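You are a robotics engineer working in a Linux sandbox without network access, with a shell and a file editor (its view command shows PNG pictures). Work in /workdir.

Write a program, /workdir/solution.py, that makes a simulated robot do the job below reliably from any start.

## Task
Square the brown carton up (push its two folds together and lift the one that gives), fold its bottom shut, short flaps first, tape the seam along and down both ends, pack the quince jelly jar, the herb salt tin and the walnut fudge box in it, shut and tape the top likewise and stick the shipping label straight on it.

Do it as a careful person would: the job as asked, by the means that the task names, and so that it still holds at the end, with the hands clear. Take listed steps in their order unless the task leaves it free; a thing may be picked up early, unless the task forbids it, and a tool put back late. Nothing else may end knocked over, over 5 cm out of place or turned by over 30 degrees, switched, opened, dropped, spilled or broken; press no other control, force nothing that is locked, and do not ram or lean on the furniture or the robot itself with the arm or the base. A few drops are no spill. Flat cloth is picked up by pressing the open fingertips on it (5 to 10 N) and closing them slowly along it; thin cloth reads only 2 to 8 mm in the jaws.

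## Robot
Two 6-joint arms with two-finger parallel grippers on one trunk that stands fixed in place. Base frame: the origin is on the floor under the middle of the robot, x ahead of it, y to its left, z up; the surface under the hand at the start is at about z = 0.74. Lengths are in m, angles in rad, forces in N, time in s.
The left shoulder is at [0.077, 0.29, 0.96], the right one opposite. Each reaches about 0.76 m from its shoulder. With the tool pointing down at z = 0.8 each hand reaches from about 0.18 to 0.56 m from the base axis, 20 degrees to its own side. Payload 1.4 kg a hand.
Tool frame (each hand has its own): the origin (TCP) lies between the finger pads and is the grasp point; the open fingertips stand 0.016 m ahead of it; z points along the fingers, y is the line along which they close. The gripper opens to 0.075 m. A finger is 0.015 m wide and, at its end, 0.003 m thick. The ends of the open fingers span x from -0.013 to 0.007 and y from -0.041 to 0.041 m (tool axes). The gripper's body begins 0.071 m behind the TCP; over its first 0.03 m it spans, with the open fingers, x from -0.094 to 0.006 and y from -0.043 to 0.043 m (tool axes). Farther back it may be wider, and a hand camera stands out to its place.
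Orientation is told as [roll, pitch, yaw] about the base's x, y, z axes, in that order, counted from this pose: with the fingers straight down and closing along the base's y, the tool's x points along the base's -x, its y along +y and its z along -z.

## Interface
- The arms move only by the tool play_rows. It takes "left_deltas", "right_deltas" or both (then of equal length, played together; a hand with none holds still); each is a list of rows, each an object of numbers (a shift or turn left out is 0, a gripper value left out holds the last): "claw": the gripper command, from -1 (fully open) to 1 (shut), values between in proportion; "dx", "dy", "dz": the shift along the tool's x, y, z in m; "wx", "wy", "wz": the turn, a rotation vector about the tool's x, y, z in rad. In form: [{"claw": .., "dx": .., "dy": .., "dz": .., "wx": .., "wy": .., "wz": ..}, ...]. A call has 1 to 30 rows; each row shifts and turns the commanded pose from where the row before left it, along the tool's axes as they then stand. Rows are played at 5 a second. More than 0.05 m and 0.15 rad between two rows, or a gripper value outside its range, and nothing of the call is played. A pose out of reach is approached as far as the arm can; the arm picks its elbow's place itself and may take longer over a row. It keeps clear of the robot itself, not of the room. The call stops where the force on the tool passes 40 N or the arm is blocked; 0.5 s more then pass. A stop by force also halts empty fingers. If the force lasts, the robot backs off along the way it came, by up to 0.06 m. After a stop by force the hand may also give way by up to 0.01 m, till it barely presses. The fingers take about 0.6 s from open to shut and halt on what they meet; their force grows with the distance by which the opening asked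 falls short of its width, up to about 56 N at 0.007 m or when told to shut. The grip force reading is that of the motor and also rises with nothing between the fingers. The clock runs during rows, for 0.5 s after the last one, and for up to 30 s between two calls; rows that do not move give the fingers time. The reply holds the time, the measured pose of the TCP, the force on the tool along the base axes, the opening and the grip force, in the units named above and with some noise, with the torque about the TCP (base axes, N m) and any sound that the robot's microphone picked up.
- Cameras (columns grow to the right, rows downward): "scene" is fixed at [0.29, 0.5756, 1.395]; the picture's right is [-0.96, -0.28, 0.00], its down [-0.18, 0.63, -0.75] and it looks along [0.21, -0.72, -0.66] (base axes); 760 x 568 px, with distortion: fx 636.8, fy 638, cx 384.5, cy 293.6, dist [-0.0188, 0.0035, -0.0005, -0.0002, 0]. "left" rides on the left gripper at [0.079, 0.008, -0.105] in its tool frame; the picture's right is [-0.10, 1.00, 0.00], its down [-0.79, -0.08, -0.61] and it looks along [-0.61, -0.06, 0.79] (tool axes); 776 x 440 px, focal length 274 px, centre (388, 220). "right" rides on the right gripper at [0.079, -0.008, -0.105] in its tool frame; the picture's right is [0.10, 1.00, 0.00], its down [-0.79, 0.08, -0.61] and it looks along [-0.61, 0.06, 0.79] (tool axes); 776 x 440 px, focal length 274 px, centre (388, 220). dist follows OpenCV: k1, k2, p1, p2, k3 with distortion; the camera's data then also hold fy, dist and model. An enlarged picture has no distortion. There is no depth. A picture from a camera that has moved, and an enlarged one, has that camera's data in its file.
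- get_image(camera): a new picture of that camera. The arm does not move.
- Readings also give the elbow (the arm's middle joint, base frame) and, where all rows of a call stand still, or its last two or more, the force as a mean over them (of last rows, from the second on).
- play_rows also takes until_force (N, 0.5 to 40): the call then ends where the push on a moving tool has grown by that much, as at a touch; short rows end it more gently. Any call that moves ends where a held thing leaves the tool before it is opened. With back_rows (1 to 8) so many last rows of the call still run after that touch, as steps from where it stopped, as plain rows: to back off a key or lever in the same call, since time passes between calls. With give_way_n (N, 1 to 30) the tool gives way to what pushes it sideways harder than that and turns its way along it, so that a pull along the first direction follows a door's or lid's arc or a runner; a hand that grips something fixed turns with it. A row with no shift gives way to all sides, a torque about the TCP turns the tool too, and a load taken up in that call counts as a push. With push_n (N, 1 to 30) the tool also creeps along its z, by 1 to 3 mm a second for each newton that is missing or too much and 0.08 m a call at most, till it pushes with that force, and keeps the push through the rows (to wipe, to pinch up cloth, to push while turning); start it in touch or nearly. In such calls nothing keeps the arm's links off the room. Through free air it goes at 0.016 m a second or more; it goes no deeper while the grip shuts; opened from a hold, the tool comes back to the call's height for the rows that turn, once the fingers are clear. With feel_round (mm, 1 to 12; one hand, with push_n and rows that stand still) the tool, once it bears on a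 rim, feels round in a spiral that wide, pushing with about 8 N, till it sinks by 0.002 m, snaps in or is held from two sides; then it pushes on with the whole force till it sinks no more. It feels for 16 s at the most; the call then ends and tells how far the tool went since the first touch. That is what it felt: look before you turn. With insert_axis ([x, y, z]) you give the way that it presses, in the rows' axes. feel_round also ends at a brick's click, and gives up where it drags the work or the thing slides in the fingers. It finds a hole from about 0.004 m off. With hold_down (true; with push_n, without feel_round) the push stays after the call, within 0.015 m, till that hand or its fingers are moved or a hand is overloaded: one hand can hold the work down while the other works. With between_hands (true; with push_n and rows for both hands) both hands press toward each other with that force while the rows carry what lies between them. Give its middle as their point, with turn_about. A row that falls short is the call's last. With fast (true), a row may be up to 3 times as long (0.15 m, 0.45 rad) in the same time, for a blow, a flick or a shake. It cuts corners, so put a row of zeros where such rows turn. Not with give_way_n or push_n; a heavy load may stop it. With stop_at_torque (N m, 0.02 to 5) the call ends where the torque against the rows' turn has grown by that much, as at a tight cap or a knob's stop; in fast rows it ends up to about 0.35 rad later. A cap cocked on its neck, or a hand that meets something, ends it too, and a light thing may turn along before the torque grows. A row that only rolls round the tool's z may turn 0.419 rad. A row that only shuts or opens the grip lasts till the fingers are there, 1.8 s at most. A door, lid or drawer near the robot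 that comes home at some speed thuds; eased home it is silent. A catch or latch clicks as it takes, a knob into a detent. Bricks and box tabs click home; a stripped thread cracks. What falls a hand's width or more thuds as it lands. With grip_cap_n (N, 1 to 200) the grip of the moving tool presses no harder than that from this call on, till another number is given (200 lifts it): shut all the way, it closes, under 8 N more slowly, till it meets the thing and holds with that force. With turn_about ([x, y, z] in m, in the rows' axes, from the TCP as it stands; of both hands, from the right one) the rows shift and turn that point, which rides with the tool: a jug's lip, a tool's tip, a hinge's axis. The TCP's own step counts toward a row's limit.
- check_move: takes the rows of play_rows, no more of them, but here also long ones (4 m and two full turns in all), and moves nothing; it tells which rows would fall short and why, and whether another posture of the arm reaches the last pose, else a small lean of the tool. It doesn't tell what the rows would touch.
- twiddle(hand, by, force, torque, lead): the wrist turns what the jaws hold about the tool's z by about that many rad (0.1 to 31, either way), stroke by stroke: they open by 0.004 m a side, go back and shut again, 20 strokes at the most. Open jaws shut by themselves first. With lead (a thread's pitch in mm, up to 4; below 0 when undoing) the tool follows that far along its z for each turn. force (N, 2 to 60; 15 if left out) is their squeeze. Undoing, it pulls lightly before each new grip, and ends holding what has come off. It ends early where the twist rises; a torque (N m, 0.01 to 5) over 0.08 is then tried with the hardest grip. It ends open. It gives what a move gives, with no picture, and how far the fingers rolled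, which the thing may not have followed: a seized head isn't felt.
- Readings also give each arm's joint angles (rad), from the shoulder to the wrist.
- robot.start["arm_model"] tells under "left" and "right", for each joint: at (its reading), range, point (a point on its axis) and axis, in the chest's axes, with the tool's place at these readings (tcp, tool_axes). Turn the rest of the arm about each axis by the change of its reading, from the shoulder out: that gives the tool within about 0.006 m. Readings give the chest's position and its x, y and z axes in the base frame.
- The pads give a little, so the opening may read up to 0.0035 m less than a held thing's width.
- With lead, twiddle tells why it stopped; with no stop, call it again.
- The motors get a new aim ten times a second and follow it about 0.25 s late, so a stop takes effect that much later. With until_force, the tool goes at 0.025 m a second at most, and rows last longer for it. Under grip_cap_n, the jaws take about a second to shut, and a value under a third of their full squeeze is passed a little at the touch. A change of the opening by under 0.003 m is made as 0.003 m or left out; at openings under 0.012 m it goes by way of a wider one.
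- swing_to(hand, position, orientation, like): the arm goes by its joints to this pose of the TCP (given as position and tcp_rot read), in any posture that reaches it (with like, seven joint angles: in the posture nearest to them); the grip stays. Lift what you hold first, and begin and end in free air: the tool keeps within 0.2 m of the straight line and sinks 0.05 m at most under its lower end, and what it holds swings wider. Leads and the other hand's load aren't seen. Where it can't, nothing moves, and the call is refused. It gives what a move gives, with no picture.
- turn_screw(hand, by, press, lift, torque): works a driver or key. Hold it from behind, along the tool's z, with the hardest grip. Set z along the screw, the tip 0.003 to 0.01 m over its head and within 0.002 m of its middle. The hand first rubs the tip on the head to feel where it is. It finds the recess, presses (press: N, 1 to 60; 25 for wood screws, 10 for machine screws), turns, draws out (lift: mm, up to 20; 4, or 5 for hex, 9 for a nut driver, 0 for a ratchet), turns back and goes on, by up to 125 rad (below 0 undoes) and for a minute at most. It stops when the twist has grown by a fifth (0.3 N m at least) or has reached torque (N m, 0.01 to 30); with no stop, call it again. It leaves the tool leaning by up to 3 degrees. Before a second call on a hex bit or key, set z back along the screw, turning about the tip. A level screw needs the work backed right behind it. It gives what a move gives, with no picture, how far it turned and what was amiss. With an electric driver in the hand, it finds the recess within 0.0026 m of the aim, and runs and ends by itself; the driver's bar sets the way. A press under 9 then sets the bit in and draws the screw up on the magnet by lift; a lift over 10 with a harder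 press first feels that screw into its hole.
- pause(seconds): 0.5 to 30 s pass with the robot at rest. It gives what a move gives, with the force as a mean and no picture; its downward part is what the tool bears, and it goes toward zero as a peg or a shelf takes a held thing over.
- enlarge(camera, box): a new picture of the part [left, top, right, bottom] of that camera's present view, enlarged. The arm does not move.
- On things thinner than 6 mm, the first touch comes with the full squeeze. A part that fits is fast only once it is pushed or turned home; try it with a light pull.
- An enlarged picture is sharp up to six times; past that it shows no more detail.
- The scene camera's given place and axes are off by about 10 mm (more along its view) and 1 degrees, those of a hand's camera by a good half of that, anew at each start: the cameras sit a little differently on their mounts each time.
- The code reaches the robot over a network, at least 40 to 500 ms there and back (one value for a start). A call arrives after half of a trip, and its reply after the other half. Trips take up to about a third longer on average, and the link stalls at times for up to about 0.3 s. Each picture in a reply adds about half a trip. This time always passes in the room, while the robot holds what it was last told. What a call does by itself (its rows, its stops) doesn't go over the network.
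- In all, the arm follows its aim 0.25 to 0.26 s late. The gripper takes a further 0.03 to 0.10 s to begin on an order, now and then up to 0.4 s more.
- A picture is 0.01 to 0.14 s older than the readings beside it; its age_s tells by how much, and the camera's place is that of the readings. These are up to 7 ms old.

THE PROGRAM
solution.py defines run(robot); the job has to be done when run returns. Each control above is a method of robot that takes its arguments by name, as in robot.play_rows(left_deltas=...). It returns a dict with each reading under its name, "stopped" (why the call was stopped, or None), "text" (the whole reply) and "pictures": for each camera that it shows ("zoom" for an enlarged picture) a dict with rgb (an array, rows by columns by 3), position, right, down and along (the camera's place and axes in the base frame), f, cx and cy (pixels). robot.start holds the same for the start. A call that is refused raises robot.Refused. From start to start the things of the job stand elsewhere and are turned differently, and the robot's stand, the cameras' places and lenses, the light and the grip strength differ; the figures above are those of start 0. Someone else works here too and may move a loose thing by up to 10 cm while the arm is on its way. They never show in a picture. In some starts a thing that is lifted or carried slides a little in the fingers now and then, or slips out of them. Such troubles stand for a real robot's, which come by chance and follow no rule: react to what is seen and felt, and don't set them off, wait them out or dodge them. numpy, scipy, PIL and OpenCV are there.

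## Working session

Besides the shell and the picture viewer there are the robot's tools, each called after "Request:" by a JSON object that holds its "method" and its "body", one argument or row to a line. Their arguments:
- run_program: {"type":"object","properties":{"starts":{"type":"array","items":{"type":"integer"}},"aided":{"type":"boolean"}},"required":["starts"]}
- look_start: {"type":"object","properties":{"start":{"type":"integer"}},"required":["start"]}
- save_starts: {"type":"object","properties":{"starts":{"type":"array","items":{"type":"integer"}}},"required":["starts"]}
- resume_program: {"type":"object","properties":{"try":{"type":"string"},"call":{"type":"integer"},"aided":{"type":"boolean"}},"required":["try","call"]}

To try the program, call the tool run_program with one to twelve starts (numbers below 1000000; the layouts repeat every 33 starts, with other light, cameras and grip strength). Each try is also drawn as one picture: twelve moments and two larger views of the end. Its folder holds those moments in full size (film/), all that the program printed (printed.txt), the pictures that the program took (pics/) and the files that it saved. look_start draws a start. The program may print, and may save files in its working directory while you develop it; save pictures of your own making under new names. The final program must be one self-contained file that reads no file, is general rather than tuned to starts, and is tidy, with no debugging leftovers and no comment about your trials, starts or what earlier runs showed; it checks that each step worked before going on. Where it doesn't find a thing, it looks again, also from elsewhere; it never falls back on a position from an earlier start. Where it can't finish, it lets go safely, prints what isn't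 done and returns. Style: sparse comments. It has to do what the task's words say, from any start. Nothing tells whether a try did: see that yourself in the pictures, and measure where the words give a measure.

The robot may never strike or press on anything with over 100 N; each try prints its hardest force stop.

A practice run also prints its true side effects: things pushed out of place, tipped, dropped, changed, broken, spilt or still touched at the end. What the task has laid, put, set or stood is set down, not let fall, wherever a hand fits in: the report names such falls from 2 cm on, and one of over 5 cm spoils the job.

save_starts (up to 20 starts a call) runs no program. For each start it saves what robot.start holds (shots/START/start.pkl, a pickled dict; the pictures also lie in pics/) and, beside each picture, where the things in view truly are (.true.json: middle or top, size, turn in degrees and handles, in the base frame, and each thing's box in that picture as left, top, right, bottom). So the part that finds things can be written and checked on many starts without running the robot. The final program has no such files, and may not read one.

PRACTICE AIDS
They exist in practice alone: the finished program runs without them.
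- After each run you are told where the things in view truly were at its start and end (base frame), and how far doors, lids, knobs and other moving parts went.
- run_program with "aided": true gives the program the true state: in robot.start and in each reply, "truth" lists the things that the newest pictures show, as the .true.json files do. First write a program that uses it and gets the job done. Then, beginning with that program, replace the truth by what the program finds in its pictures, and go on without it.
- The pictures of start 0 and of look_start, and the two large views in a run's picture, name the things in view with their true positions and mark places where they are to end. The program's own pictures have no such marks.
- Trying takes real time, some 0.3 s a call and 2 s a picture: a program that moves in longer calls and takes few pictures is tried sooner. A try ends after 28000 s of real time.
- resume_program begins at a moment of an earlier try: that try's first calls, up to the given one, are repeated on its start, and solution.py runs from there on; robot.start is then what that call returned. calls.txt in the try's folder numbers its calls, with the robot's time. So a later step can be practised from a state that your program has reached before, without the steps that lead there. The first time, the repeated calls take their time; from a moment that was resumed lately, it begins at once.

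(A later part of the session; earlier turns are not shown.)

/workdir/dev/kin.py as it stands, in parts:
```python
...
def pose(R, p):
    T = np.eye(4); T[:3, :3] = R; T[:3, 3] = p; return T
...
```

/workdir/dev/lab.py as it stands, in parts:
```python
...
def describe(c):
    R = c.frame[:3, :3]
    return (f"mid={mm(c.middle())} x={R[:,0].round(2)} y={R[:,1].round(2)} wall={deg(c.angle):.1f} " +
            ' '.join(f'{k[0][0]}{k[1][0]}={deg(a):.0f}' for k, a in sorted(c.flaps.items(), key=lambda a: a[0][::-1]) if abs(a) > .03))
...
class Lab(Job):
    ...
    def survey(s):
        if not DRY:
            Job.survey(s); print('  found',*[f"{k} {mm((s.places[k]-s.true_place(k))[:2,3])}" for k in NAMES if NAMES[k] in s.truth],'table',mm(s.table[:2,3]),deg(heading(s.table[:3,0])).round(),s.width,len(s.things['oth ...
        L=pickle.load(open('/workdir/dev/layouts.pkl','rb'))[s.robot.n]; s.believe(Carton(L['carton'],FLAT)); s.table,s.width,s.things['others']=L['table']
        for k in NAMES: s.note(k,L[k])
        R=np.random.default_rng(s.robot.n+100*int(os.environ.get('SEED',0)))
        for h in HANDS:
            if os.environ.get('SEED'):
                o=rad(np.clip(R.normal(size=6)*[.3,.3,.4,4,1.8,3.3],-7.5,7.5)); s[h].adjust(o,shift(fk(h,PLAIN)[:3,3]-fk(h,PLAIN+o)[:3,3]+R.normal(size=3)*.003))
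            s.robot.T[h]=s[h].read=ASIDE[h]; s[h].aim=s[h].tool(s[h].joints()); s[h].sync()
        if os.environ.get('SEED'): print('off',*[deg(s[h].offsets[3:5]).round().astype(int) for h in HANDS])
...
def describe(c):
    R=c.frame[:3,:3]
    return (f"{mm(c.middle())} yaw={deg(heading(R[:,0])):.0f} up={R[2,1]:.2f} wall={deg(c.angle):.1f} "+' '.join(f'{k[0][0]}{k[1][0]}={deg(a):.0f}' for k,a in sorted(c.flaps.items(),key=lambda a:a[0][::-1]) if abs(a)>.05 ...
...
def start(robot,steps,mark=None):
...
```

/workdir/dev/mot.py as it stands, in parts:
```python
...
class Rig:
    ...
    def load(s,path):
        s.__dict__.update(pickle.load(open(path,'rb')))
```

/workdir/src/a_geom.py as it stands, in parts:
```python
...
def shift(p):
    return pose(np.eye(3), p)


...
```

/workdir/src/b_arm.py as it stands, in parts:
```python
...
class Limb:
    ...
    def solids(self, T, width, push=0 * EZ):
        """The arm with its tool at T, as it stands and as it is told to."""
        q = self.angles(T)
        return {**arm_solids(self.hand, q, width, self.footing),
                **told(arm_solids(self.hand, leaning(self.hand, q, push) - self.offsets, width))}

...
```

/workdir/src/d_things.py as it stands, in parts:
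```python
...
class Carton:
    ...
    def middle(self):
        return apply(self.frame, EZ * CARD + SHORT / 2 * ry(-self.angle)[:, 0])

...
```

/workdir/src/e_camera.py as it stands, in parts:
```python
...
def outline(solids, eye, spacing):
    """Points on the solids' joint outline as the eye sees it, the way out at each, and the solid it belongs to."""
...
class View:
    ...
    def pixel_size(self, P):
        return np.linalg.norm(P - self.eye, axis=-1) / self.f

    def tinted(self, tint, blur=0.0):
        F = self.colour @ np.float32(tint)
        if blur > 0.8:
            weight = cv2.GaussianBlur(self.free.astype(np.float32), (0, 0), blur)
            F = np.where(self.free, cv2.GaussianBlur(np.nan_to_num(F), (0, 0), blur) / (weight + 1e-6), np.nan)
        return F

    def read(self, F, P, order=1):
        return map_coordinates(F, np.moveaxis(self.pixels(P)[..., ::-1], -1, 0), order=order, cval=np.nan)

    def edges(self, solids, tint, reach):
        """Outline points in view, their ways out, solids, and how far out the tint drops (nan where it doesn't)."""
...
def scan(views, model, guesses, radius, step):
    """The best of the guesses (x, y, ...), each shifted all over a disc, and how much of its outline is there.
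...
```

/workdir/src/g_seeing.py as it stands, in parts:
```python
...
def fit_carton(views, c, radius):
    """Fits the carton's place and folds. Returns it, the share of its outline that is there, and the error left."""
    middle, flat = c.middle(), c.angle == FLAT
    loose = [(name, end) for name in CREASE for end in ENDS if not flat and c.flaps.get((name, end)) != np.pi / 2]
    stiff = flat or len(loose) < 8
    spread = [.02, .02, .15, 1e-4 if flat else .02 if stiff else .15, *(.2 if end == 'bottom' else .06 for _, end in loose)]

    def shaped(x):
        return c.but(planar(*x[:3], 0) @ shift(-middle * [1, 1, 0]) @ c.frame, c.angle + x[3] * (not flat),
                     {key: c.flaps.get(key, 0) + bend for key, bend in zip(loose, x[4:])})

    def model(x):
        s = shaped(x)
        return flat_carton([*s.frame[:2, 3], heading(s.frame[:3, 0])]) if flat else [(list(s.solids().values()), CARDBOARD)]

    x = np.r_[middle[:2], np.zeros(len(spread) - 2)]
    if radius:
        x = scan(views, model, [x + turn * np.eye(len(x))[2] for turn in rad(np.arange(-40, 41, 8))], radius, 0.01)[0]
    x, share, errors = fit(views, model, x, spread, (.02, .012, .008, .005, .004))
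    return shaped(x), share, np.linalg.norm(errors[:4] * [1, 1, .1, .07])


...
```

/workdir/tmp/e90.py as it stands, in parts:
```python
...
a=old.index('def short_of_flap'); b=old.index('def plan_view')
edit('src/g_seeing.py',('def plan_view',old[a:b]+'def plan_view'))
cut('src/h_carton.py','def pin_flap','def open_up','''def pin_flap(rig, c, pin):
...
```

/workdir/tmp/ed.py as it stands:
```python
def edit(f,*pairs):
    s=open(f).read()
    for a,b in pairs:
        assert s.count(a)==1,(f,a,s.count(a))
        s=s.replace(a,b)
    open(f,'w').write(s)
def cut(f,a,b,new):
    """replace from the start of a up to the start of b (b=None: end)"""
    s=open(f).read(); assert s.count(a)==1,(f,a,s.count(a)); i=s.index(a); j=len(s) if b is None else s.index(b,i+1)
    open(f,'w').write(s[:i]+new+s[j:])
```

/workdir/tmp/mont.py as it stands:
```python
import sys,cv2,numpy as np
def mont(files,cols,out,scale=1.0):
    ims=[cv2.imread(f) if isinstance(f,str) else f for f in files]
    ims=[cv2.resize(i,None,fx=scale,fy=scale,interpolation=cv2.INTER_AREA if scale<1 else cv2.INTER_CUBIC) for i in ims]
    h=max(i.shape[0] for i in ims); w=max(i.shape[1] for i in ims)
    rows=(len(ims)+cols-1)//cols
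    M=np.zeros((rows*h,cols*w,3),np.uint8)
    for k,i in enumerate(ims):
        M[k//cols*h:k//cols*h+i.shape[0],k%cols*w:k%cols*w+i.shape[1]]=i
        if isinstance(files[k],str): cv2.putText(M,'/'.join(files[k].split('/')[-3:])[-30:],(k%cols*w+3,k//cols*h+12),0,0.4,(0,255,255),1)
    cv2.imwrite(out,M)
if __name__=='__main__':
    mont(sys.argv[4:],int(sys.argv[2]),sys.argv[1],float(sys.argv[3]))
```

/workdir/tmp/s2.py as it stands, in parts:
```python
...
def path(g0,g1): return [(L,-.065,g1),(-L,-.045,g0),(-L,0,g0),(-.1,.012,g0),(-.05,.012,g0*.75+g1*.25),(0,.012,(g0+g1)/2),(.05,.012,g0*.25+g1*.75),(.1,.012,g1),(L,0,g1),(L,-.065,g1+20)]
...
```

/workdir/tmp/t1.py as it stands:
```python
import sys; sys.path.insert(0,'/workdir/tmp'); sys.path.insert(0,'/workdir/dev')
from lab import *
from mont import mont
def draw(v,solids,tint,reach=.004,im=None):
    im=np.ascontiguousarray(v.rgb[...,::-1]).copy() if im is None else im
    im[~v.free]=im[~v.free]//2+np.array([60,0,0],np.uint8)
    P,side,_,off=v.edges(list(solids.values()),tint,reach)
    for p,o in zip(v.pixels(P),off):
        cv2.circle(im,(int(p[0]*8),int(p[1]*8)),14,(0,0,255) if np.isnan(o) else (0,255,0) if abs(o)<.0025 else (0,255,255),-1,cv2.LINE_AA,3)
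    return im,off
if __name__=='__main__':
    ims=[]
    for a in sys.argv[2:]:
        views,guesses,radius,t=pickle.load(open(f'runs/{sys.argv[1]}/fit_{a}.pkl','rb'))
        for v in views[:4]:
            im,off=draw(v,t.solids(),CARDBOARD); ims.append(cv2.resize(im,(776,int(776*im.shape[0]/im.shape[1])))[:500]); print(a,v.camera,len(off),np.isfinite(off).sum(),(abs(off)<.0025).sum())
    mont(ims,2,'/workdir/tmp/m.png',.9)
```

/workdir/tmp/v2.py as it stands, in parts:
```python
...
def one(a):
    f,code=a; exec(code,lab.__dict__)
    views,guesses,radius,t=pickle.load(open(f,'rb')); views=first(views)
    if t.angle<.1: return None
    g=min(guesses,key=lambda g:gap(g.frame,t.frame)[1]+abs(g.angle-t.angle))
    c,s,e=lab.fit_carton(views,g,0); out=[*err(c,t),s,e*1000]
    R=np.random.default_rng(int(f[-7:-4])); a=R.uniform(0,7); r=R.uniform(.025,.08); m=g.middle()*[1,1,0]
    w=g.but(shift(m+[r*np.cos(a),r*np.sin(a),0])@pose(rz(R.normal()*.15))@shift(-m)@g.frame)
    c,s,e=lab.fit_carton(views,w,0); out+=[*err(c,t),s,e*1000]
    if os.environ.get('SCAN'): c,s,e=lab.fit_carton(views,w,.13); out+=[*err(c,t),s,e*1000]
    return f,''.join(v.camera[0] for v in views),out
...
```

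```bash
cd /workdir; sed -n 120,200p dev/lab.py; ls runs/085_start36/*.pkl; python tmp/t1.py 085_start36 103
```

```text
        if DRY: return None
        v=Job.view(s,*a,**k); s.seen=getattr(s,'seen',[])[-7:]+[v]; return v
    def debug_fit(s,views,guesses,radius,c,share,error):
        s.fits.append(f"{''.join(v.camera[0] for v in views)}:{share:.2f}/{error*1000:.1f}"); s.last=(views,guesses,radius)
    def see_carton(s,*guesses,**k):
        if DRY: s.believe(guesses[0]); return s.carton
        who=caller(3) if caller() in('review','confirm') else caller(); who+='?'*(caller()=='confirm')
        s.fits=[]
        try: c=Job.see_carton(s,*guesses,**k)
        except Failed:
            if not OPT['cheat']: raise
            c=guesses[0]
        finally: pickle.dump((*s.last,s.true()),open(f'fit_{s.n:03}.pkl','wb'))
        t=s.true(); text,bad=cdiff(c,t); print(f'[{s.n} {s.t:.0f}s]',who,describe(t),'|',text,*s.fits,'BAD'*int(bad))
        if bad and OPT['cheat']:
            g=min(guesses,key=lambda g:gap(g.frame,t.frame)[1]+abs(g.angle-t.angle)); s.believe(g.but(t.frame,t.angle if g.angle!=FLAT else None,{k:a for k,a in t.flaps.items() if g.flaps.get(k)!=np.pi/2}))
        return s.carton
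    def debug(s,tag):
        if tag.startswith('HITCH'): print(f'[{s.n} {s.t:.0f}s]',tag); assert not DRY,tag
        if DRY or not OPT['debug']: return
        s.call('get_image',camera='scene'); c=s.true(); F=c.lid() if abs(c.frame[2,1])>.7 else c.frame
        print(f'[{s.n} {s.t:.0f}s] ({tag})',describe(c),*[f"{h[0]}:{mm(apply(inv(F)@s[h].now(),s[h].point))} e={mm(F[:3,:3].T@(apply(s[h].now(),s[h].point)-apply(s[h].aim,s[h].point)))}" for h in HANDS])
    def debug_roller(s,lid,H,place,along,up):
        if DRY or not OPT['roller']: return
        R=s['right']; G=R.now()@inv(H); r=s.r; t=''
        if OPT['roller']>1:
            s.truth.pop(NAMES['gun'],None); s.call('get_image',camera='scene'); g=s.truth.get(NAMES['gun'])
            if g:
                L=s.true().lid(); c,h=apply(s.M,g['centre']),apply(s.M,g['handles'][0]); Q=Rotation.align_vectors([h-c,G[:3,2]],[[-.094,-.017,0],EZ],[np.inf,1])[0].as_matrix()
                t=f"true {mm(apply(inv(L),c+Q@(ROLLER-[0,0,.029])))} slip {deg(logr(G[:3,:3].T@Q)).round(0)} tilt {g['tilt']} lid {mm((inv(lid)@L)[:3,3])}"
        print(f"   {s.n} {np.array([*place,along,up])} at {mm(apply(inv(lid)@G,ROLLER))} w {R.width*1000:.1f} F {(lid[:3,:3].T@r['right_force']).round(0)}",t)
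    def debug_tape(s,views,F,lengths):
        print('  tape',''.join(v.camera[0] for v in views),tape_cover(views,F,lengths)); pickle.dump((views,F,lengths,s.true()),open(f'tape_{s.n:03}_{len(lengths)}_{lengths[0]*1000:.0f}.pkl','wb'))
    def debug_label(s,views,L,x,share,errors):
        t=s.truth.get(NAMES['label']); print('  label',''.join(v.camera[0] for v in views),(x*[1000,1000,57,1000,57,57]).round(1),f'{share:.2f}',(errors[:3]*[1000,1000,57]).round(1),'true',mm(apply(s.M,t['centre'])-L[:3,3]),deg(wrap(rad(t['yaw']+90)+heading(s.M[:3,0])-heading(L[:3,0]),np.pi)).round(1),t['tilt'])
        pickle.dump((views,L),open(f'label_{s.n:03}.pkl','wb'))
    def mark(s,name):
        if not DRY: pickle.dump({k:v for k,v in s.__dict__.items() if k not in('robot','seen','last','r')},open(f'mark_{name}.pkl','wb')); print('MARK',name,'call',s.n)
def describe(c):
    R=c.frame[:3,:3]
    return (f"{mm(c.middle())} yaw={deg(heading(R[:,0])):.0f} up={R[2,1]:.2f} wall={deg(c.angle):.1f} "+' '.join(f'{k[0][0]}{k[1][0]}={deg(a):.0f}' for k,a in sorted(c.flaps.items(),key=lambda a:a[0][::-1]) if abs(a)>.05 and not(k[1]=='top' and abs(a-1.57)<.1)))
_best_of=Limb.best_of
def best_of(arm,options,*a,**k):
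    i,m=_best_of(arm,options,*a,**k); f=sys._getframe(1)
    if (f.f_code.co_name=='select' or (f.f_code.co_name=='choose' and f.f_locals['spread'] is None)) and m<(.45 if OPT["quiet"] else OPT.get("low",.5)):
        T=a[0][0][0]@(options[i] if np.ndim(options)==3 else options[0,i]); print(f"  low {arm.hand[0]} {f.f_locals['what']}: m={m:.2f} z={T[:3,2].round(2)}")
        if m<OPT.get('why',.2) and np.ndim(options)==3 and not OPT['quiet']: why(arm,options[i],a[0],a[1],a[4] if len(a)>4 else 0.)
    return i,m
Limb.best_of=best_of
if DRY: short_of_flap=lambda *a:.005
def start(robot,steps,mark=None):
    if not DRY: sys.stdout=open('log.txt','w',buffering=1)
    if mark:
        g=Lab.__new__(Lab); g.__dict__.update(pickle.load(open(f'/workdir/runs/{mark}.pkl','rb'))); g.robot=robot
        if DRY: robot.T={h:g[h].command for h in HANDS}; robot.w={h:g[h].width for h in HANDS}
    else: g=Lab(robot)
    for k in steps:
        try:
            g.expect()
            if callable(k): k(g)
            else: STEPS[k][1](g); g.mark(f's{k}')
        except Failed as e:
            print('FAILED',k,e)
            if DRY and not OPT['quiet']: raise
            break
    return g
if DRY:
    taped=lambda rig: [rig.travel(**{h:view_pose(rig,h,apply(rig.carton.lid(),[w*.1085,0,-.025]),-w*rig.carton.lid()[:3,0]-.7*EZ,.26)}) or rig.travel(**{h:b}) for h,w,b in (('right',-1,rig['right'].aim),('left',1,rig['left'].aim))]
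    see_label=lambda rig,L,loose:(np.eye(4),1)
    Arm.realign=lambda s:None
    _now=Arm.now; Arm.now=lambda s: s.aim if hasattr(s,'aim') else _now(s)
def torques(g,F):
    for h in HANDS:
        a=g[h]; qc=ik(h,a.command)[0]; qr=ik(h,a.read)[0]; R=F[:3,:3].T
        print(f'     {h[0]} cmd-read',mm(qc-qr),'ff',mm(a.give(qr,a.push)),'lag',a.lag.round(1),'miss',mm(a.angles(a.aim)-a.joints()),'F',(R@g.r[h+'_force']).round(0))
runs/085_start36/fit_071.pkl
runs/085_start36/fit_103.pkl
runs/085_start36/fit_123.pkl
runs/085_start36/joints.pkl
runs/085_start36/mark_s0.pkl
runs/085_start36/mark_s1.pkl
runs/085_start36/see_047.pkl
runs/085_start36/see_056.pkl
runs/085_start36/see_058.pkl
runs/085_start36/see_067.pkl
103 scene 100 91 90
103 left 228 70 60
103 right 178 148 148
103 right 152 122 122
```

View /workdir/tmp/m.png

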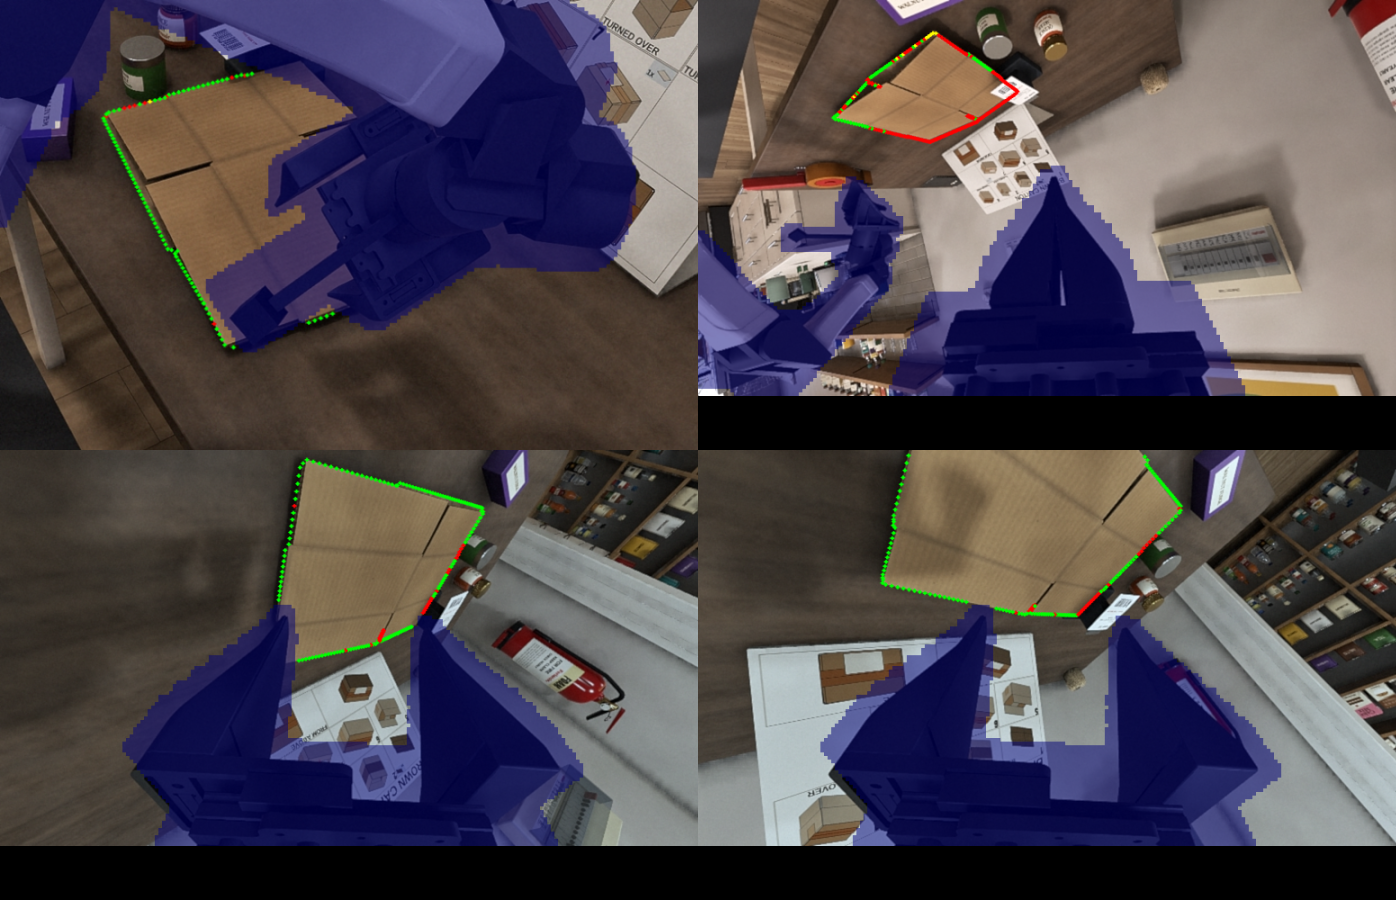

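```bash
cd /workdir; cat > tmp/t30.py <<'EOF'
import sys; sys.path.insert(0,'/workdir/tmp'); sys.path.insert(0,'/workdir/dev')
from lab import *
views,guesses,radius,t=pickle.load(open(sys.argv[1],'rb'))
print('true',describe(t),[v.camera for v in views])
for v in views:
    P,side,_,off=v.edges(list(t.solids().values()),CARDBOARD,.004); print(v.camera,len(off),np.isfinite(off).sum(),(abs(off)<.0025).sum())
for g in [*guesses,t]:
    print('guess',describe(g))
    for r in (0,.13):
        c,s,e=fit_carton(views,g,r); print('   ',r,describe(c),round(s,2),round(e*1000,1))
EOF
python tmp/t30.py runs/085_start36/fit_103.pkl
```

```text
true [ 469 -138  762] yaw=-96 up=-0.00 wall=11.4  ['scene', 'left', 'right', 'right', 'left', 'right']
scene 100 91 90
left 228 70 60
right 178 148 148
right 152 122 122
left 112 99 99
right 182 142 139
guess [ 443 -218  795] yaw=-90 up=0.00 wall=45.0 
    0 [ 458 -230  800] yaw=-96 up=0.00 wall=51.6 fb=12 rb=-4 0.2 3.8
    0.13 [ 467 -150  795] yaw=-97 up=0.00 wall=44.7 fb=5 lb=-4 rb=-7 0.18 3.3
guess [ 443 -239  746] yaw=-90 up=0.00 wall=2.0 
    0 [ 458 -241  746] yaw=-95 up=0.00 wall=2.0  0.11 2.4
    0.13 [ 468 -145  746] yaw=-95 up=0.00 wall=2.0  0.2 1.5
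guess [ 443 -238  756] yaw=-90 up=0.00 wall=10.0 
    0 [ 457 -243  754] yaw=-96 up=0.00 wall=8.4 fb=12 0.2 4.2
    0.13 [ 472 -105  760] yaw=-98 up=0.00 wall=13.5 bb=-4 fb=5 0.33 2.3
guess [ 443 -232  774] yaw=-90 up=0.00 wall=25.0 
    0 [ 459 -236  774] yaw=-95 up=0.00 wall=24.7 fb=8 rb=-4 0.13 3.8
    0.13 [471 -98 776] yaw=-98 up=0.00 wall=26.9 fb=7 lb=-5 rb=-5 0.29 2.4
guess [ 469 -138  762] yaw=-96 up=-0.00 wall=11.4 
    0 [ 469 -138  762] yaw=-96 up=-0.00 wall=11.4  0.68 1.0
    0.13 [ 469 -138  762] yaw=-96 up=-0.00 wall=11.4  0.68 1.0
```

```bash
cd /workdir; cat > tmp/t31.py <<'EOF'
import sys; sys.path.insert(0,'/workdir/tmp'); sys.path.insert(0,'/workdir/dev')
from lab import *
import lab
views,guesses,radius,t=pickle.load(open(sys.argv[1],'rb'))
g=guesses[2]
def score(c,step=.01):
    out=[]
    for view in views:
        F=view.tinted(CARDBOARD,.35*step/view.pixel_size(c.middle()))
        P,side,_=(part[::1+len(part)//40] for part in outline(list(c.solids().values()),view.eye,.008))
        inner,outer=(view.read(F,P+s*step*side,0) for s in(-.9,.9))
        drop=np.clip(inner-outer,-.5,1)-.6*np.clip(abs(inner-outer)-3,0,1)
        out.append((round(np.nansum(drop),1),int(np.isfinite(drop).sum()),round(np.nanmedian(inner-outer),2)))
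    return out,sum(o[0] for o in out)/(25+sum(o[1] for o in out))
print(score(t))
_scan=lab.scan
def sc(*a):
    r=_scan(*a); print('scan',r[0][:3],r[1]); return r
lab.scan=sc
c,s,e=lab.fit_carton(views,g,.13); print(score(c))
EOF
python tmp/t31.py runs/085_start36/fit_103.pkl
```

```text
([(np.float32(14.2), 16, np.float32(1.13)), (np.float32(22.8), 33, np.float32(0.84)), (np.float32(26.8), 32, np.float32(1.11)), (np.float32(24.1), 28, np.float32(1.16)), (np.float32(14.7), 15, np.float32(1.11)), (np.float32(29.0), 32, np.float32(1.15))], np.float32(0.7270719))
scan [ 0.473 -0.118 -0.14 ] 0.5468617314877717
([(np.float32(14.7), 20, np.float32(1.09)), (np.float32(15.2), 32, np.float32(0.57)), (np.float32(21.9), 36, np.float32(0.8)), (np.float32(17.9), 28, np.float32(0.95)), (np.float32(11.5), 13, np.float32(1.03)), (np.float32(19.0), 32, np.float32(0.86))], np.float32(0.53870964))
```

```bash
cd /workdir; cat > tmp/e91.py <<'EOF'
import sys; sys.path.insert(0,'/workdir/tmp')
from ed import *
edit('src/g_seeing.py',("""    if radius:
        x = scan(views, model, [x + turn * np.eye(len(x))[2] for turn in rad(np.arange(-40, 41, 8))], radius, 0.01)[0]
""","""    for turns, reach, step in ((np.arange(-40, 41, 8), radius, .015), (np.arange(-8, 9, 4), .04, .008)) if radius else ():
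        x = scan(views, model, [x + turn * np.eye(len(x))[2] for turn in rad(turns)], reach, step)[0]
"""))
EOF
sed -i 's/r=R.uniform(.025,.08)/r=R.uniform(.04,.125)/' tmp/v2.py
SCAN=1 python tmp/v2.py 'runs/085_*/fit_*.pkl' 4 'pass' | cut -c1-900; python tmp/e91.py;  SCAN=1 python tmp/v2.py 'runs/085_*/fit_*.pkl' 4 'pass' | cut -c1-900; python tmp/t30.py runs/085_start36/fit_103.pkl | tail -12
```

```text
pass 92 27s
  err [ 1.7  5.3 61.4] [0.3 0.9 8.4] [ 0.5  1.3 10.9] ok 83 share ok [0.41 0.55 0.65 0.74] wrong 91 [0.12 0.21 0.34 0.4 ]
  scan wrong 6 [('start35/fit_206', 'slr', [26.63, 20.94, 0.19, 0.2]), ('start40/fit_124', 'slr', [99.57, 38.0, 3.28, 0.18]), ('start41/fit_165', 'slr', [24.16, 10.94, 2.42, 0.15]), ('start41/fit_546', 'slr', [23.07, 7.89, 0.89, 0.42]), ('start45/fit_101', 'slr', [5.35, 17.51, 3.88, 0.22]), ('start51/fit_588', 'slr', [119.89, 46.19, 1.78, 0.1])]
  bad [('start35/fit_171', 'slr', [13.1, 0.3, 12.9, 0.4, 4.0]), ('start39/fit_390', 'sl', [9.6, 0.0, 0.7, 0.8, 3.7]), ('start40/fit_124', 'slr', [51.9, 9.8, 11.8, 0.1, 8.4]), ('start40/fit_628', 'sl', [10.5, 0.0, 0.6, 0.5, 3.1]), ('start41/fit_165', 'slr', [93.6, 0.4, 5.5, 0.1, 8.7]), ('start41/fit_546', 'slr', [23.0, 8.0, 1.0, 0.4, 2.7]), ('start45/fit_101', 'slr', [56.4, 0.0, 10.7, 0.2, 6.4]), ('start51/fit_349', 'slr', [5.5, 0.5, 7.4, 0.5, 3.1]), ('start51/fit_588', 'slr', [84.4, 13.9, 1.8, 0.1, 5.4])]
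pass 92 28s
  err [ 1.7  5.3 61.4] [0.3 0.9 8.4] [ 0.5  1.3 10.9] ok 83 share ok [0.41 0.55 0.65 0.74] wrong 91 [0.12 0.21 0.34 0.4 ]
  scan wrong 4 [('start41/fit_165', 'slr', [227.5, 50.72, 2.32, 0.12]), ('start41/fit_546', 'slr', [23.06, 7.83, 0.87, 0.43]), ('start45/fit_101', 'slr', [16.06, 26.44, 10.78, 0.18]), ('start51/fit_588', 'slr', [108.74, 0.98, 1.93, 0.15])]
  bad [('start35/fit_171', 'slr', [13.1, 0.3, 12.9, 0.4, 4.0]), ('start39/fit_390', 'sl', [9.6, 0.0, 0.7, 0.8, 3.7]), ('start40/fit_124', 'slr', [51.9, 9.8, 11.8, 0.1, 8.4]), ('start40/fit_628', 'sl', [10.5, 0.0, 0.6, 0.5, 3.1]), ('start41/fit_165', 'slr', [93.6, 0.4, 5.5, 0.1, 8.7]), ('start41/fit_546', 'slr', [23.0, 8.0, 1.0, 0.4, 2.7]), ('start45/fit_101', 'slr', [56.4, 0.0, 10.7, 0.2, 6.4]), ('start51/fit_349', 'slr', [5.5, 0.5, 7.4, 0.5, 3.1]), ('start51/fit_588', 'slr', [84.4, 13.9, 1.8, 0.1, 5.4])]
guess [ 443 -239  746] yaw=-90 up=0.00 wall=2.0 
    0 [ 458 -241  746] yaw=-95 up=0.00 wall=2.0  0.11 2.4
    0.13 [ 467 -145  746] yaw=-95 up=0.00 wall=2.0  0.2 1.5
guess [ 443 -238  756] yaw=-90 up=0.00 wall=10.0 
    0 [ 457 -243  754] yaw=-96 up=0.00 wall=8.4 fb=12 0.2 4.2
    0.13 [ 472 -105  761] yaw=-98 up=0.00 wall=13.6 bb=-3 fb=6 0.32 2.3
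guess [ 443 -232  774] yaw=-90 up=0.00 wall=25.0 
    0 [ 459 -236  774] yaw=-95 up=0.00 wall=24.7 fb=8 rb=-4 0.13 3.8
    0.13 [475 -76 772] yaw=-99 up=0.00 wall=23.3 fb=7 rb=-5 0.28 2.3
guess [ 469 -138  762] yaw=-96 up=-0.00 wall=11.4 
    0 [ 469 -138  762] yaw=-96 up=-0.00 wall=11.4  0.68 1.0
    0.13 [ 469 -138  762] yaw=-96 up=-0.00 wall=11.4  0.68 1.0
```

```bash
cd /workdir; cat >> tmp/t31.py <<'EOF'
m=g.middle()*[1,1,0]
for yaw in (-8,-6,-4):
  for y in (-.148,-.138,-.128,-.118,-.108):
    w=g.but(shift([.469,y,0])@pose(rz(rad(yaw)))@shift(-m)@g.frame); print(yaw,y,round(float(score(w,.008)[1]),2),end=' | ')
  print()
print(g.frame.round(3),t.frame.round(3),g.flaps,t.flaps)
EOF
python tmp/t31.py runs/085_start36/fit_103.pkl | tail -16 | cut -c1-400
```

```text
([(np.float32(14.2), 16, np.float32(1.13)), (np.float32(22.8), 33, np.float32(0.84)), (np.float32(26.8), 32, np.float32(1.11)), (np.float32(24.1), 28, np.float32(1.16)), (np.float32(14.7), 15, np.float32(1.11)), (np.float32(29.0), 32, np.float32(1.15))], np.float32(0.7270719))
scan [ 0.473 -0.133 -0.14 ] 0.6577902154608087
scan [ 0.473 -0.109 -0.14 ] 0.5006306689718495
([(np.float32(14.8), 20, np.float32(1.08)), (np.float32(15.1), 40, np.float32(0.46)), (np.float32(22.8), 38, np.float32(0.81)), (np.float32(17.6), 28, np.float32(0.94)), (np.float32(11.6), 13, np.float32(1.02)), (np.float32(18.7), 32, np.float32(0.8))], np.float32(0.5132653))
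-8 -0.148 0.42 | -8 -0.138 0.47 | -8 -0.128 0.41 | -8 -0.118 0.46 | -8 -0.108 0.42 | 
-6 -0.148 0.39 | -6 -0.138 0.41 | -6 -0.128 0.36 | -6 -0.118 0.43 | -6 -0.108 0.41 | 
-4 -0.148 0.31 | -4 -0.138 0.37 | -4 -0.128 0.33 | -4 -0.118 0.38 | -4 -0.108 0.38 | 
[[ 0.008  1.     0.     0.443]
 [-1.     0.008  0.    -0.167]
 [ 0.     0.     1.     0.74 ]
 [ 0.     0.     0.     1.   ]] [[-0.106  0.994 -0.012  0.477]
 [-0.987 -0.106 -0.12  -0.065]
 [-0.12  -0.     0.993  0.753]
 [ 0.     0.     0.     1.   ]] {} {('right', 'bottom'): np.float64(0.010471975511965976), ('back', 'bottom'): np.float64(0.0), ('back', 'top'): np.float64(0.0), ('front', 'bottom'): np.float64(0.013962634015954637), ('left', 'bottom'): np.float64(-0.017453292519943295), ('front', 'top'): np.float64(0.003490658503988659)}
```

```bash
cd /workdir; cat > solution.py <<'EOF'
import sys; sys.path.insert(0,'/workdir/dev')
from lab import *
def run(robot): start(robot,range(11))
EOF
cp solution.py tmp/lab_solution.py; sed -i 's/short_of_flap=lambda \*a:.005/short_of_flap=lambda *a:.004/' dev/lab.py; cat tmp/dry.sh; tmp/dry.sh "range(11)" 19 29 2>&1 | tail -12 | cut -c1-200
```

```text
#!/bin/bash
# dry.sh "range(11)" [layouts...]
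cd /workdir; export SKIP="low l square,low r fold,low l bend,gun[ 360 -660]30,low r take the gun"; SEED=${SEED:-1} timeout 560 python tmp/dall.py "$@" 2>&1 | cut -c1-220
19 (20s,753s): off [-1  0] [-3 -1]; box[350 -20]; jar[350 -20]; tin[350 -20]
29 (20s,747s): off [-1  1] [1 0]; gun[ 380 -660]10; box[330 -40]; jar[350 -20]; tin[350 -20]
```

Request:
{"method": "run_program", "body": {
  "starts": [52,53,56,59,60,61,62,63,64,65,43,41],
  "aided": true
}}

```text
start 52: the program ran to its end; ended at 1073 s after 599 calls; force stops 0; side effects: none; picture: runs/087_start52/film.png
truly, at the start (base frame, m): brown carton middle [0.467, -0.061, 0.742], turned -87.0 degrees; quince jelly jar middle [0.458, 0.126, 0.777], turned -108.0 degrees; brown carton inside top [0.42, -0.063, 0.816], turned -87.0 degrees; herb salt tin middle [0.437, 0.228, 0.77], turned -90.0 degrees; walnut fudge box middle [0.331, 0.201, 0.758], turned -79.0 degrees; shipping label middle [0.564, 0.147, 0.815], turned -81.0 degrees; brown carton front bottom flap middle [0.377, -0.065, 0.742], turned to 0.0 degrees (shut 90.0, open 0.0); brown carton left bottom flap middle [0.379, -0.032, 0.748], turned to 0.0 degrees (shut 90.0, open 0.0); brown carton back bottom flap middle [0.384, -0.21, 0.751], turned to 0.0 degrees (shut 90.0, open 0.0); brown carton right bottom flap middle [0.389, -0.242, 0.744], turned to -0.0 degrees (shut 90.0, open 0.0); brown carton left wall middle [0.465, -0.028, 0.748], turned to 2.0 degrees (shut 90.0, open 0.0); brown carton back wall middle [0.474, -0.206, 0.751], turned to 178.0 degrees (shut 90.0, open 0.0); brown carton right wall middle [0.475, -0.238, 0.744], turned to 2.0 degrees (shut 90.0, open 0.0); brown carton left top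 flap middle [0.552, -0.024, 0.748], turned to 0.0 degrees (shut 90.0, open 0.0); brown carton front top flap middle [0.557, -0.057, 0.742], turned to 0.0 degrees (shut 90.0, open 0.0); brown carton back top flap middle [0.564, -0.201, 0.751], turned to 0.0 degrees (shut 90.0, open 0.0)
truly, at the end (base frame, m): brown carton middle [0.427, -0.252, 0.795], turned 132.0 degrees; shipping label middle [0.508, -0.178, 0.85], turned -139.0 degrees; brown carton front top flap middle [0.455, -0.227, 0.848], turned to 90.2 degrees (shut 90.0, open 0.0); brown carton right top flap middle [0.435, -0.147, 0.844], turned to 90.0 degrees (shut 90.0, open 0.0); brown carton right wall middle [0.409, -0.121, 0.795], turned to 88.0 degrees (shut 90.0, open 0.0); brown carton back top flap middle [0.507, -0.173, 0.848], turned to 90.3 degrees (shut 90.0, open 0.0); brown carton left top flap middle [0.527, -0.253, 0.844], turned to 90.0 degrees (shut 90.0, open 0.0); brown carton front bottom flap middle [0.455, -0.227, 0.742], turned to 90.0 degrees (shut 90.0, open 0.0); brown carton left wall middle [0.553, -0.279, 0.795], turned to 88.0 degrees (shut 90.0, open 0.0); brown carton back wall middle [0.534, -0.149, 0.795], turned to 92.0 degrees (shut 90.0, open 0.0); red tape gun middle [0.508, -0.384, 0.769], turned -2.0 degrees
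truly, parts that move: brown carton front bottom flap turns from 90 (shut) to 0 (open) degrees: 0 at the start, -18.1 to 90.3 on the way, 90 at the end; brown carton left bottom flap turns from 90 (shut) to 0 (open) degrees: 0 at the start, 0 to 145.1 on the way, 89.7 at the end; brown carton back bottom flap turns from 90 (shut) to 0 (open) degrees: 0 at the start, -16.4 to 90.3 on the way, 90 at the end; brown carton right bottom flap turns from 90 (shut) to 0 (open) degrees: -0 at the start, -0 to 146 on the way, 89.7 at the end; brown carton left wall turns from 90 (shut) to 0 (open) degrees: 2 at the start, 2 to 135 on the way, 88 at the end; brown carton back wall turns from 90 (shut) to 0 (open) degrees: 178 at the start, 45 to 178 on the way, 92 at the end; brown carton right wall turns from 90 (shut) to 0 (open) degrees: 2 at the start, 2 to 135 on the way, 88 at the end; brown carton left top flap turns from 90 (shut) to 0 (open) degrees: 0 at the start, -1.5 to 151.7 on the way, 90 at the end

start 53: the program ran to its end; ended at 1138 s after 764 calls; force stops 0; side effects: none; picture: runs/087_start53/film.png
truly, at the start (base frame, m): brown carton middle [0.427, -0.097, 0.742], turned -85.0 degrees; quince jelly jar middle [0.446, 0.132, 0.777], turned -101.0 degrees; brown carton inside top [0.38, -0.101, 0.816], turned -85.0 degrees; herb salt tin middle [0.439, 0.212, 0.77], turned -90.0 degrees; walnut fudge box middle [0.337, 0.16, 0.758], turned 11.0 degrees; shipping label middle [0.553, 0.185, 0.815], turned -118.0 degrees; brown carton left bottom flap middle [0.338, -0.072, 0.748], turned to 0.0 degrees (shut 90.0, open 0.0); brown carton front bottom flap middle [0.337, -0.105, 0.742], turned to 0.0 degrees (shut 90.0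, open 0.0); brown carton left wall middle [0.424, -0.065, 0.748], turned to 2.0 degrees (shut 90.0, open 0.0); brown carton back bottom flap middle [0.35, -0.25, 0.751], turned to 0.0 degrees (shut 90.0, open 0.0); brown carton back wall middle [0.44, -0.242, 0.751], turned to 178.0 degrees (shut 90.0, open 0.0); brown carton left top flap middle [0.51, -0.057, 0.748], turned to 0.0 degrees (shut 90.0, open 0.0); brown carton front top flap middle [0.516, -0.089, 0.742], turned to 0.0 degrees (shut 90.0, open 0.0); brown carton back top flap middle [0.529, -0.234, 0.751], turned to 0.0 degrees (shut 90.0, open 0.0); label stand middle [0.579, 0.171, 0.777], turned -118.0 degrees
truly, at the end (base frame, m): brown carton middle [0.43, -0.254, 0.795], turned 132.0 degrees; walnut fudge box middle [0.509, -0.179, 0.765], turned 127.0 degrees; shipping label middle [0.512, -0.181, 0.85], turned -139.0 degrees; brown carton front top flap middle [0.458, -0.23, 0.848], turned to 90.2 degrees (shut 90.0, open 0.0); brown carton right top flap middle [0.438, -0.15, 0.844], turned to 90.0 degrees (shut 90.0, open 0.0); brown carton right wall middle [0.413, -0.124, 0.795], turned to 88.1 degrees (shut 90.0, open 0.0); brown carton back top flap middle [0.511, -0.176, 0.848], turned to 90.3 degrees (shut 90.0, open 0.0); brown carton left top flap middle [0.53, -0.256, 0.844], turned to 90.0 degrees (shut 90.0, open 0.0); brown carton right bottom flap middle [0.438, -0.15, 0.745], turned to 89.7 degrees (shut 90.0, open 0.0); brown carton left wall middle [0.556, -0.283, 0.795], turned to 88.1 degrees (shut 90.0, open 0.0); brown carton back wall middle [0.538, -0.152, 0.795], turned to 91.9 degrees (shut 90.0, open 0.0)
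truly, parts that move: brown carton left bottom flap turns from 90 (shut) to 0 (open) degrees: 0 at the start, 0 to 144.2 on the way, 89.7 at the end; brown carton front bottom flap turns from 90 (shut) to 0 (open) degrees: 0 at the start, -18 to 90.3 on the way, 90 at the end; brown carton left wall turns from 90 (shut) to 0 (open) degrees: 2 at the start, 2 to 135 on the way, 88.1 at the end; brown carton back bottom flap turns from 90 (shut) to 0 (open) degrees: 0 at the start, -17.2 to 90.4 on the way, 90 at the end; brown carton back wall turns from 90 (shut) to 0 (open) degrees: 178 at the start, 45 to 178 on the way, 91.9 at the end; brown carton left top flap turns from 90 (shut) to 0 (open) degrees: 0 at the start, -1.4 to 145.3 on the way, 90 at the end; brown carton front top flap turns from 90 (shut) to 0 (open) degrees: 0 at the start, -2.9 to 90.3 on the way, 90.2 at the end; brown carton back top flap turns from 90 (shut) to 0 (open) degrees: 0 at the start, -0.7 to 90.3 on the way, 90.3 at the end

start 56: the program ran to its end; ended at 962 s after 622 calls; force stops 0; side effects: none; picture: runs/087_start56/film.png
truly, at the start (base frame, m): brown carton middle [0.543, -0.111, 0.742], turned -108.0 degrees; quince jelly jar middle [0.519, 0.063, 0.777], turned -106.0 degrees; brown carton inside top [0.498, -0.096, 0.816], turned -108.0 degrees; herb salt tin middle [0.54, 0.164, 0.77], turned -62.0 degrees; walnut fudge box middle [0.432, 0.134, 0.758], turned -95.0 degrees; shipping label middle [0.681, 0.127, 0.815], turned -122.0 degrees; brown carton back bottom flap middle [0.413, -0.22, 0.751], turned to 0.0 degrees (shut 90.0, open 0.0); brown carton front bottom flap middle [0.458, -0.083, 0.742], turned to 0.0 degrees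 (shut 90.0, open 0.0); brown carton left bottom flap middle [0.471, -0.053, 0.748], turned to 0.0 degrees (shut 90.0, open 0.0); brown carton right bottom flap middle [0.406, -0.253, 0.744], turned to -0.0 degrees (shut 90.0, open 0.0); brown carton back wall middle [0.498, -0.248, 0.751], turned to 178.0 degrees (shut 90.0, open 0.0); brown carton left wall middle [0.553, -0.08, 0.748], turned to 2.0 degrees (shut 90.0, open 0.0)
truly, at the end (base frame, m): brown carton middle [0.433, -0.254, 0.795], turned 133.0 degrees; walnut fudge box middle [0.505, -0.178, 0.765], turned -50.0 degrees; shipping label middle [0.511, -0.18, 0.85], turned -137.0 degrees; brown carton front top flap middle [0.46, -0.229, 0.848], turned to 90.2 degrees (shut 90.0, open 0.0); brown carton right top flap middle [0.44, -0.151, 0.844], turned to 89.9 degrees (shut 90.0, open 0.0); brown carton right wall middle [0.414, -0.124, 0.795], turned to 88.9 degrees (shut 90.0, open 0.0); brown carton back top flap middle [0.513, -0.177, 0.848], turned to 90.1 degrees (shut 90.0, open 0.0); brown carton left top flap middle [0.533, -0.255, 0.844], turned to 89.9 degrees (shut 90.0, open 0.0); brown carton right bottom flap middle [0.44, -0.151, 0.745], turned to 89.7 degrees (shut 90.0, open 0.0); brown carton left wall middle [0.559, -0.282, 0.795], turned to 88.9 degrees (shut 90.0, open 0.0); brown carton back wall middle [0.54, -0.152, 0.795], turned to 91.1 degrees (shut 90.0, open 0.0)
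truly, parts that move: brown carton back bottom flap turns from 90 (shut) to 0 (open) degrees: 0 at the start, -18 to 90.4 on the way, 90 at the end; brown carton front bottom flap turns from 90 (shut) to 0 (open) degrees: 0 at the start, -16.2 to 90.2 on the way, 90 at the end; brown carton left bottom flap turns from 90 (shut) to 0 (open) degrees: 0 at the start, 0 to 143.4 on the way, 89.7 at the end; brown carton right bottom flap turns from 90 (shut) to 0 (open) degrees: -0 at the start, -0.1 to 147.3 on the way, 89.7 at the end; brown carton back wall turns from 90 (shut) to 0 (open) degrees: 178 at the start, 45 to 178 on the way, 91.1 at the end; brown carton left wall turns from 90 (shut) to 0 (open) degrees: 2 at the start, 2 to 135 on the way, 88.9 at the end; brown carton left top flap turns from 90 (shut) to 0 (open) degrees: 0 at the start, -1.1 to 138.6 on the way, 89.9 at the end; brown carton front top flap turns from 90 (shut) to 0 (open) degrees: 0 at the start, -1.6 to 90.3 on the way, 90.2 at the end

start 59: the program ran to its end; ended at 1035 s after 624 calls; force stops 1, the hardest at 45 N; side effects: none; picture: runs/087_start59/film.png
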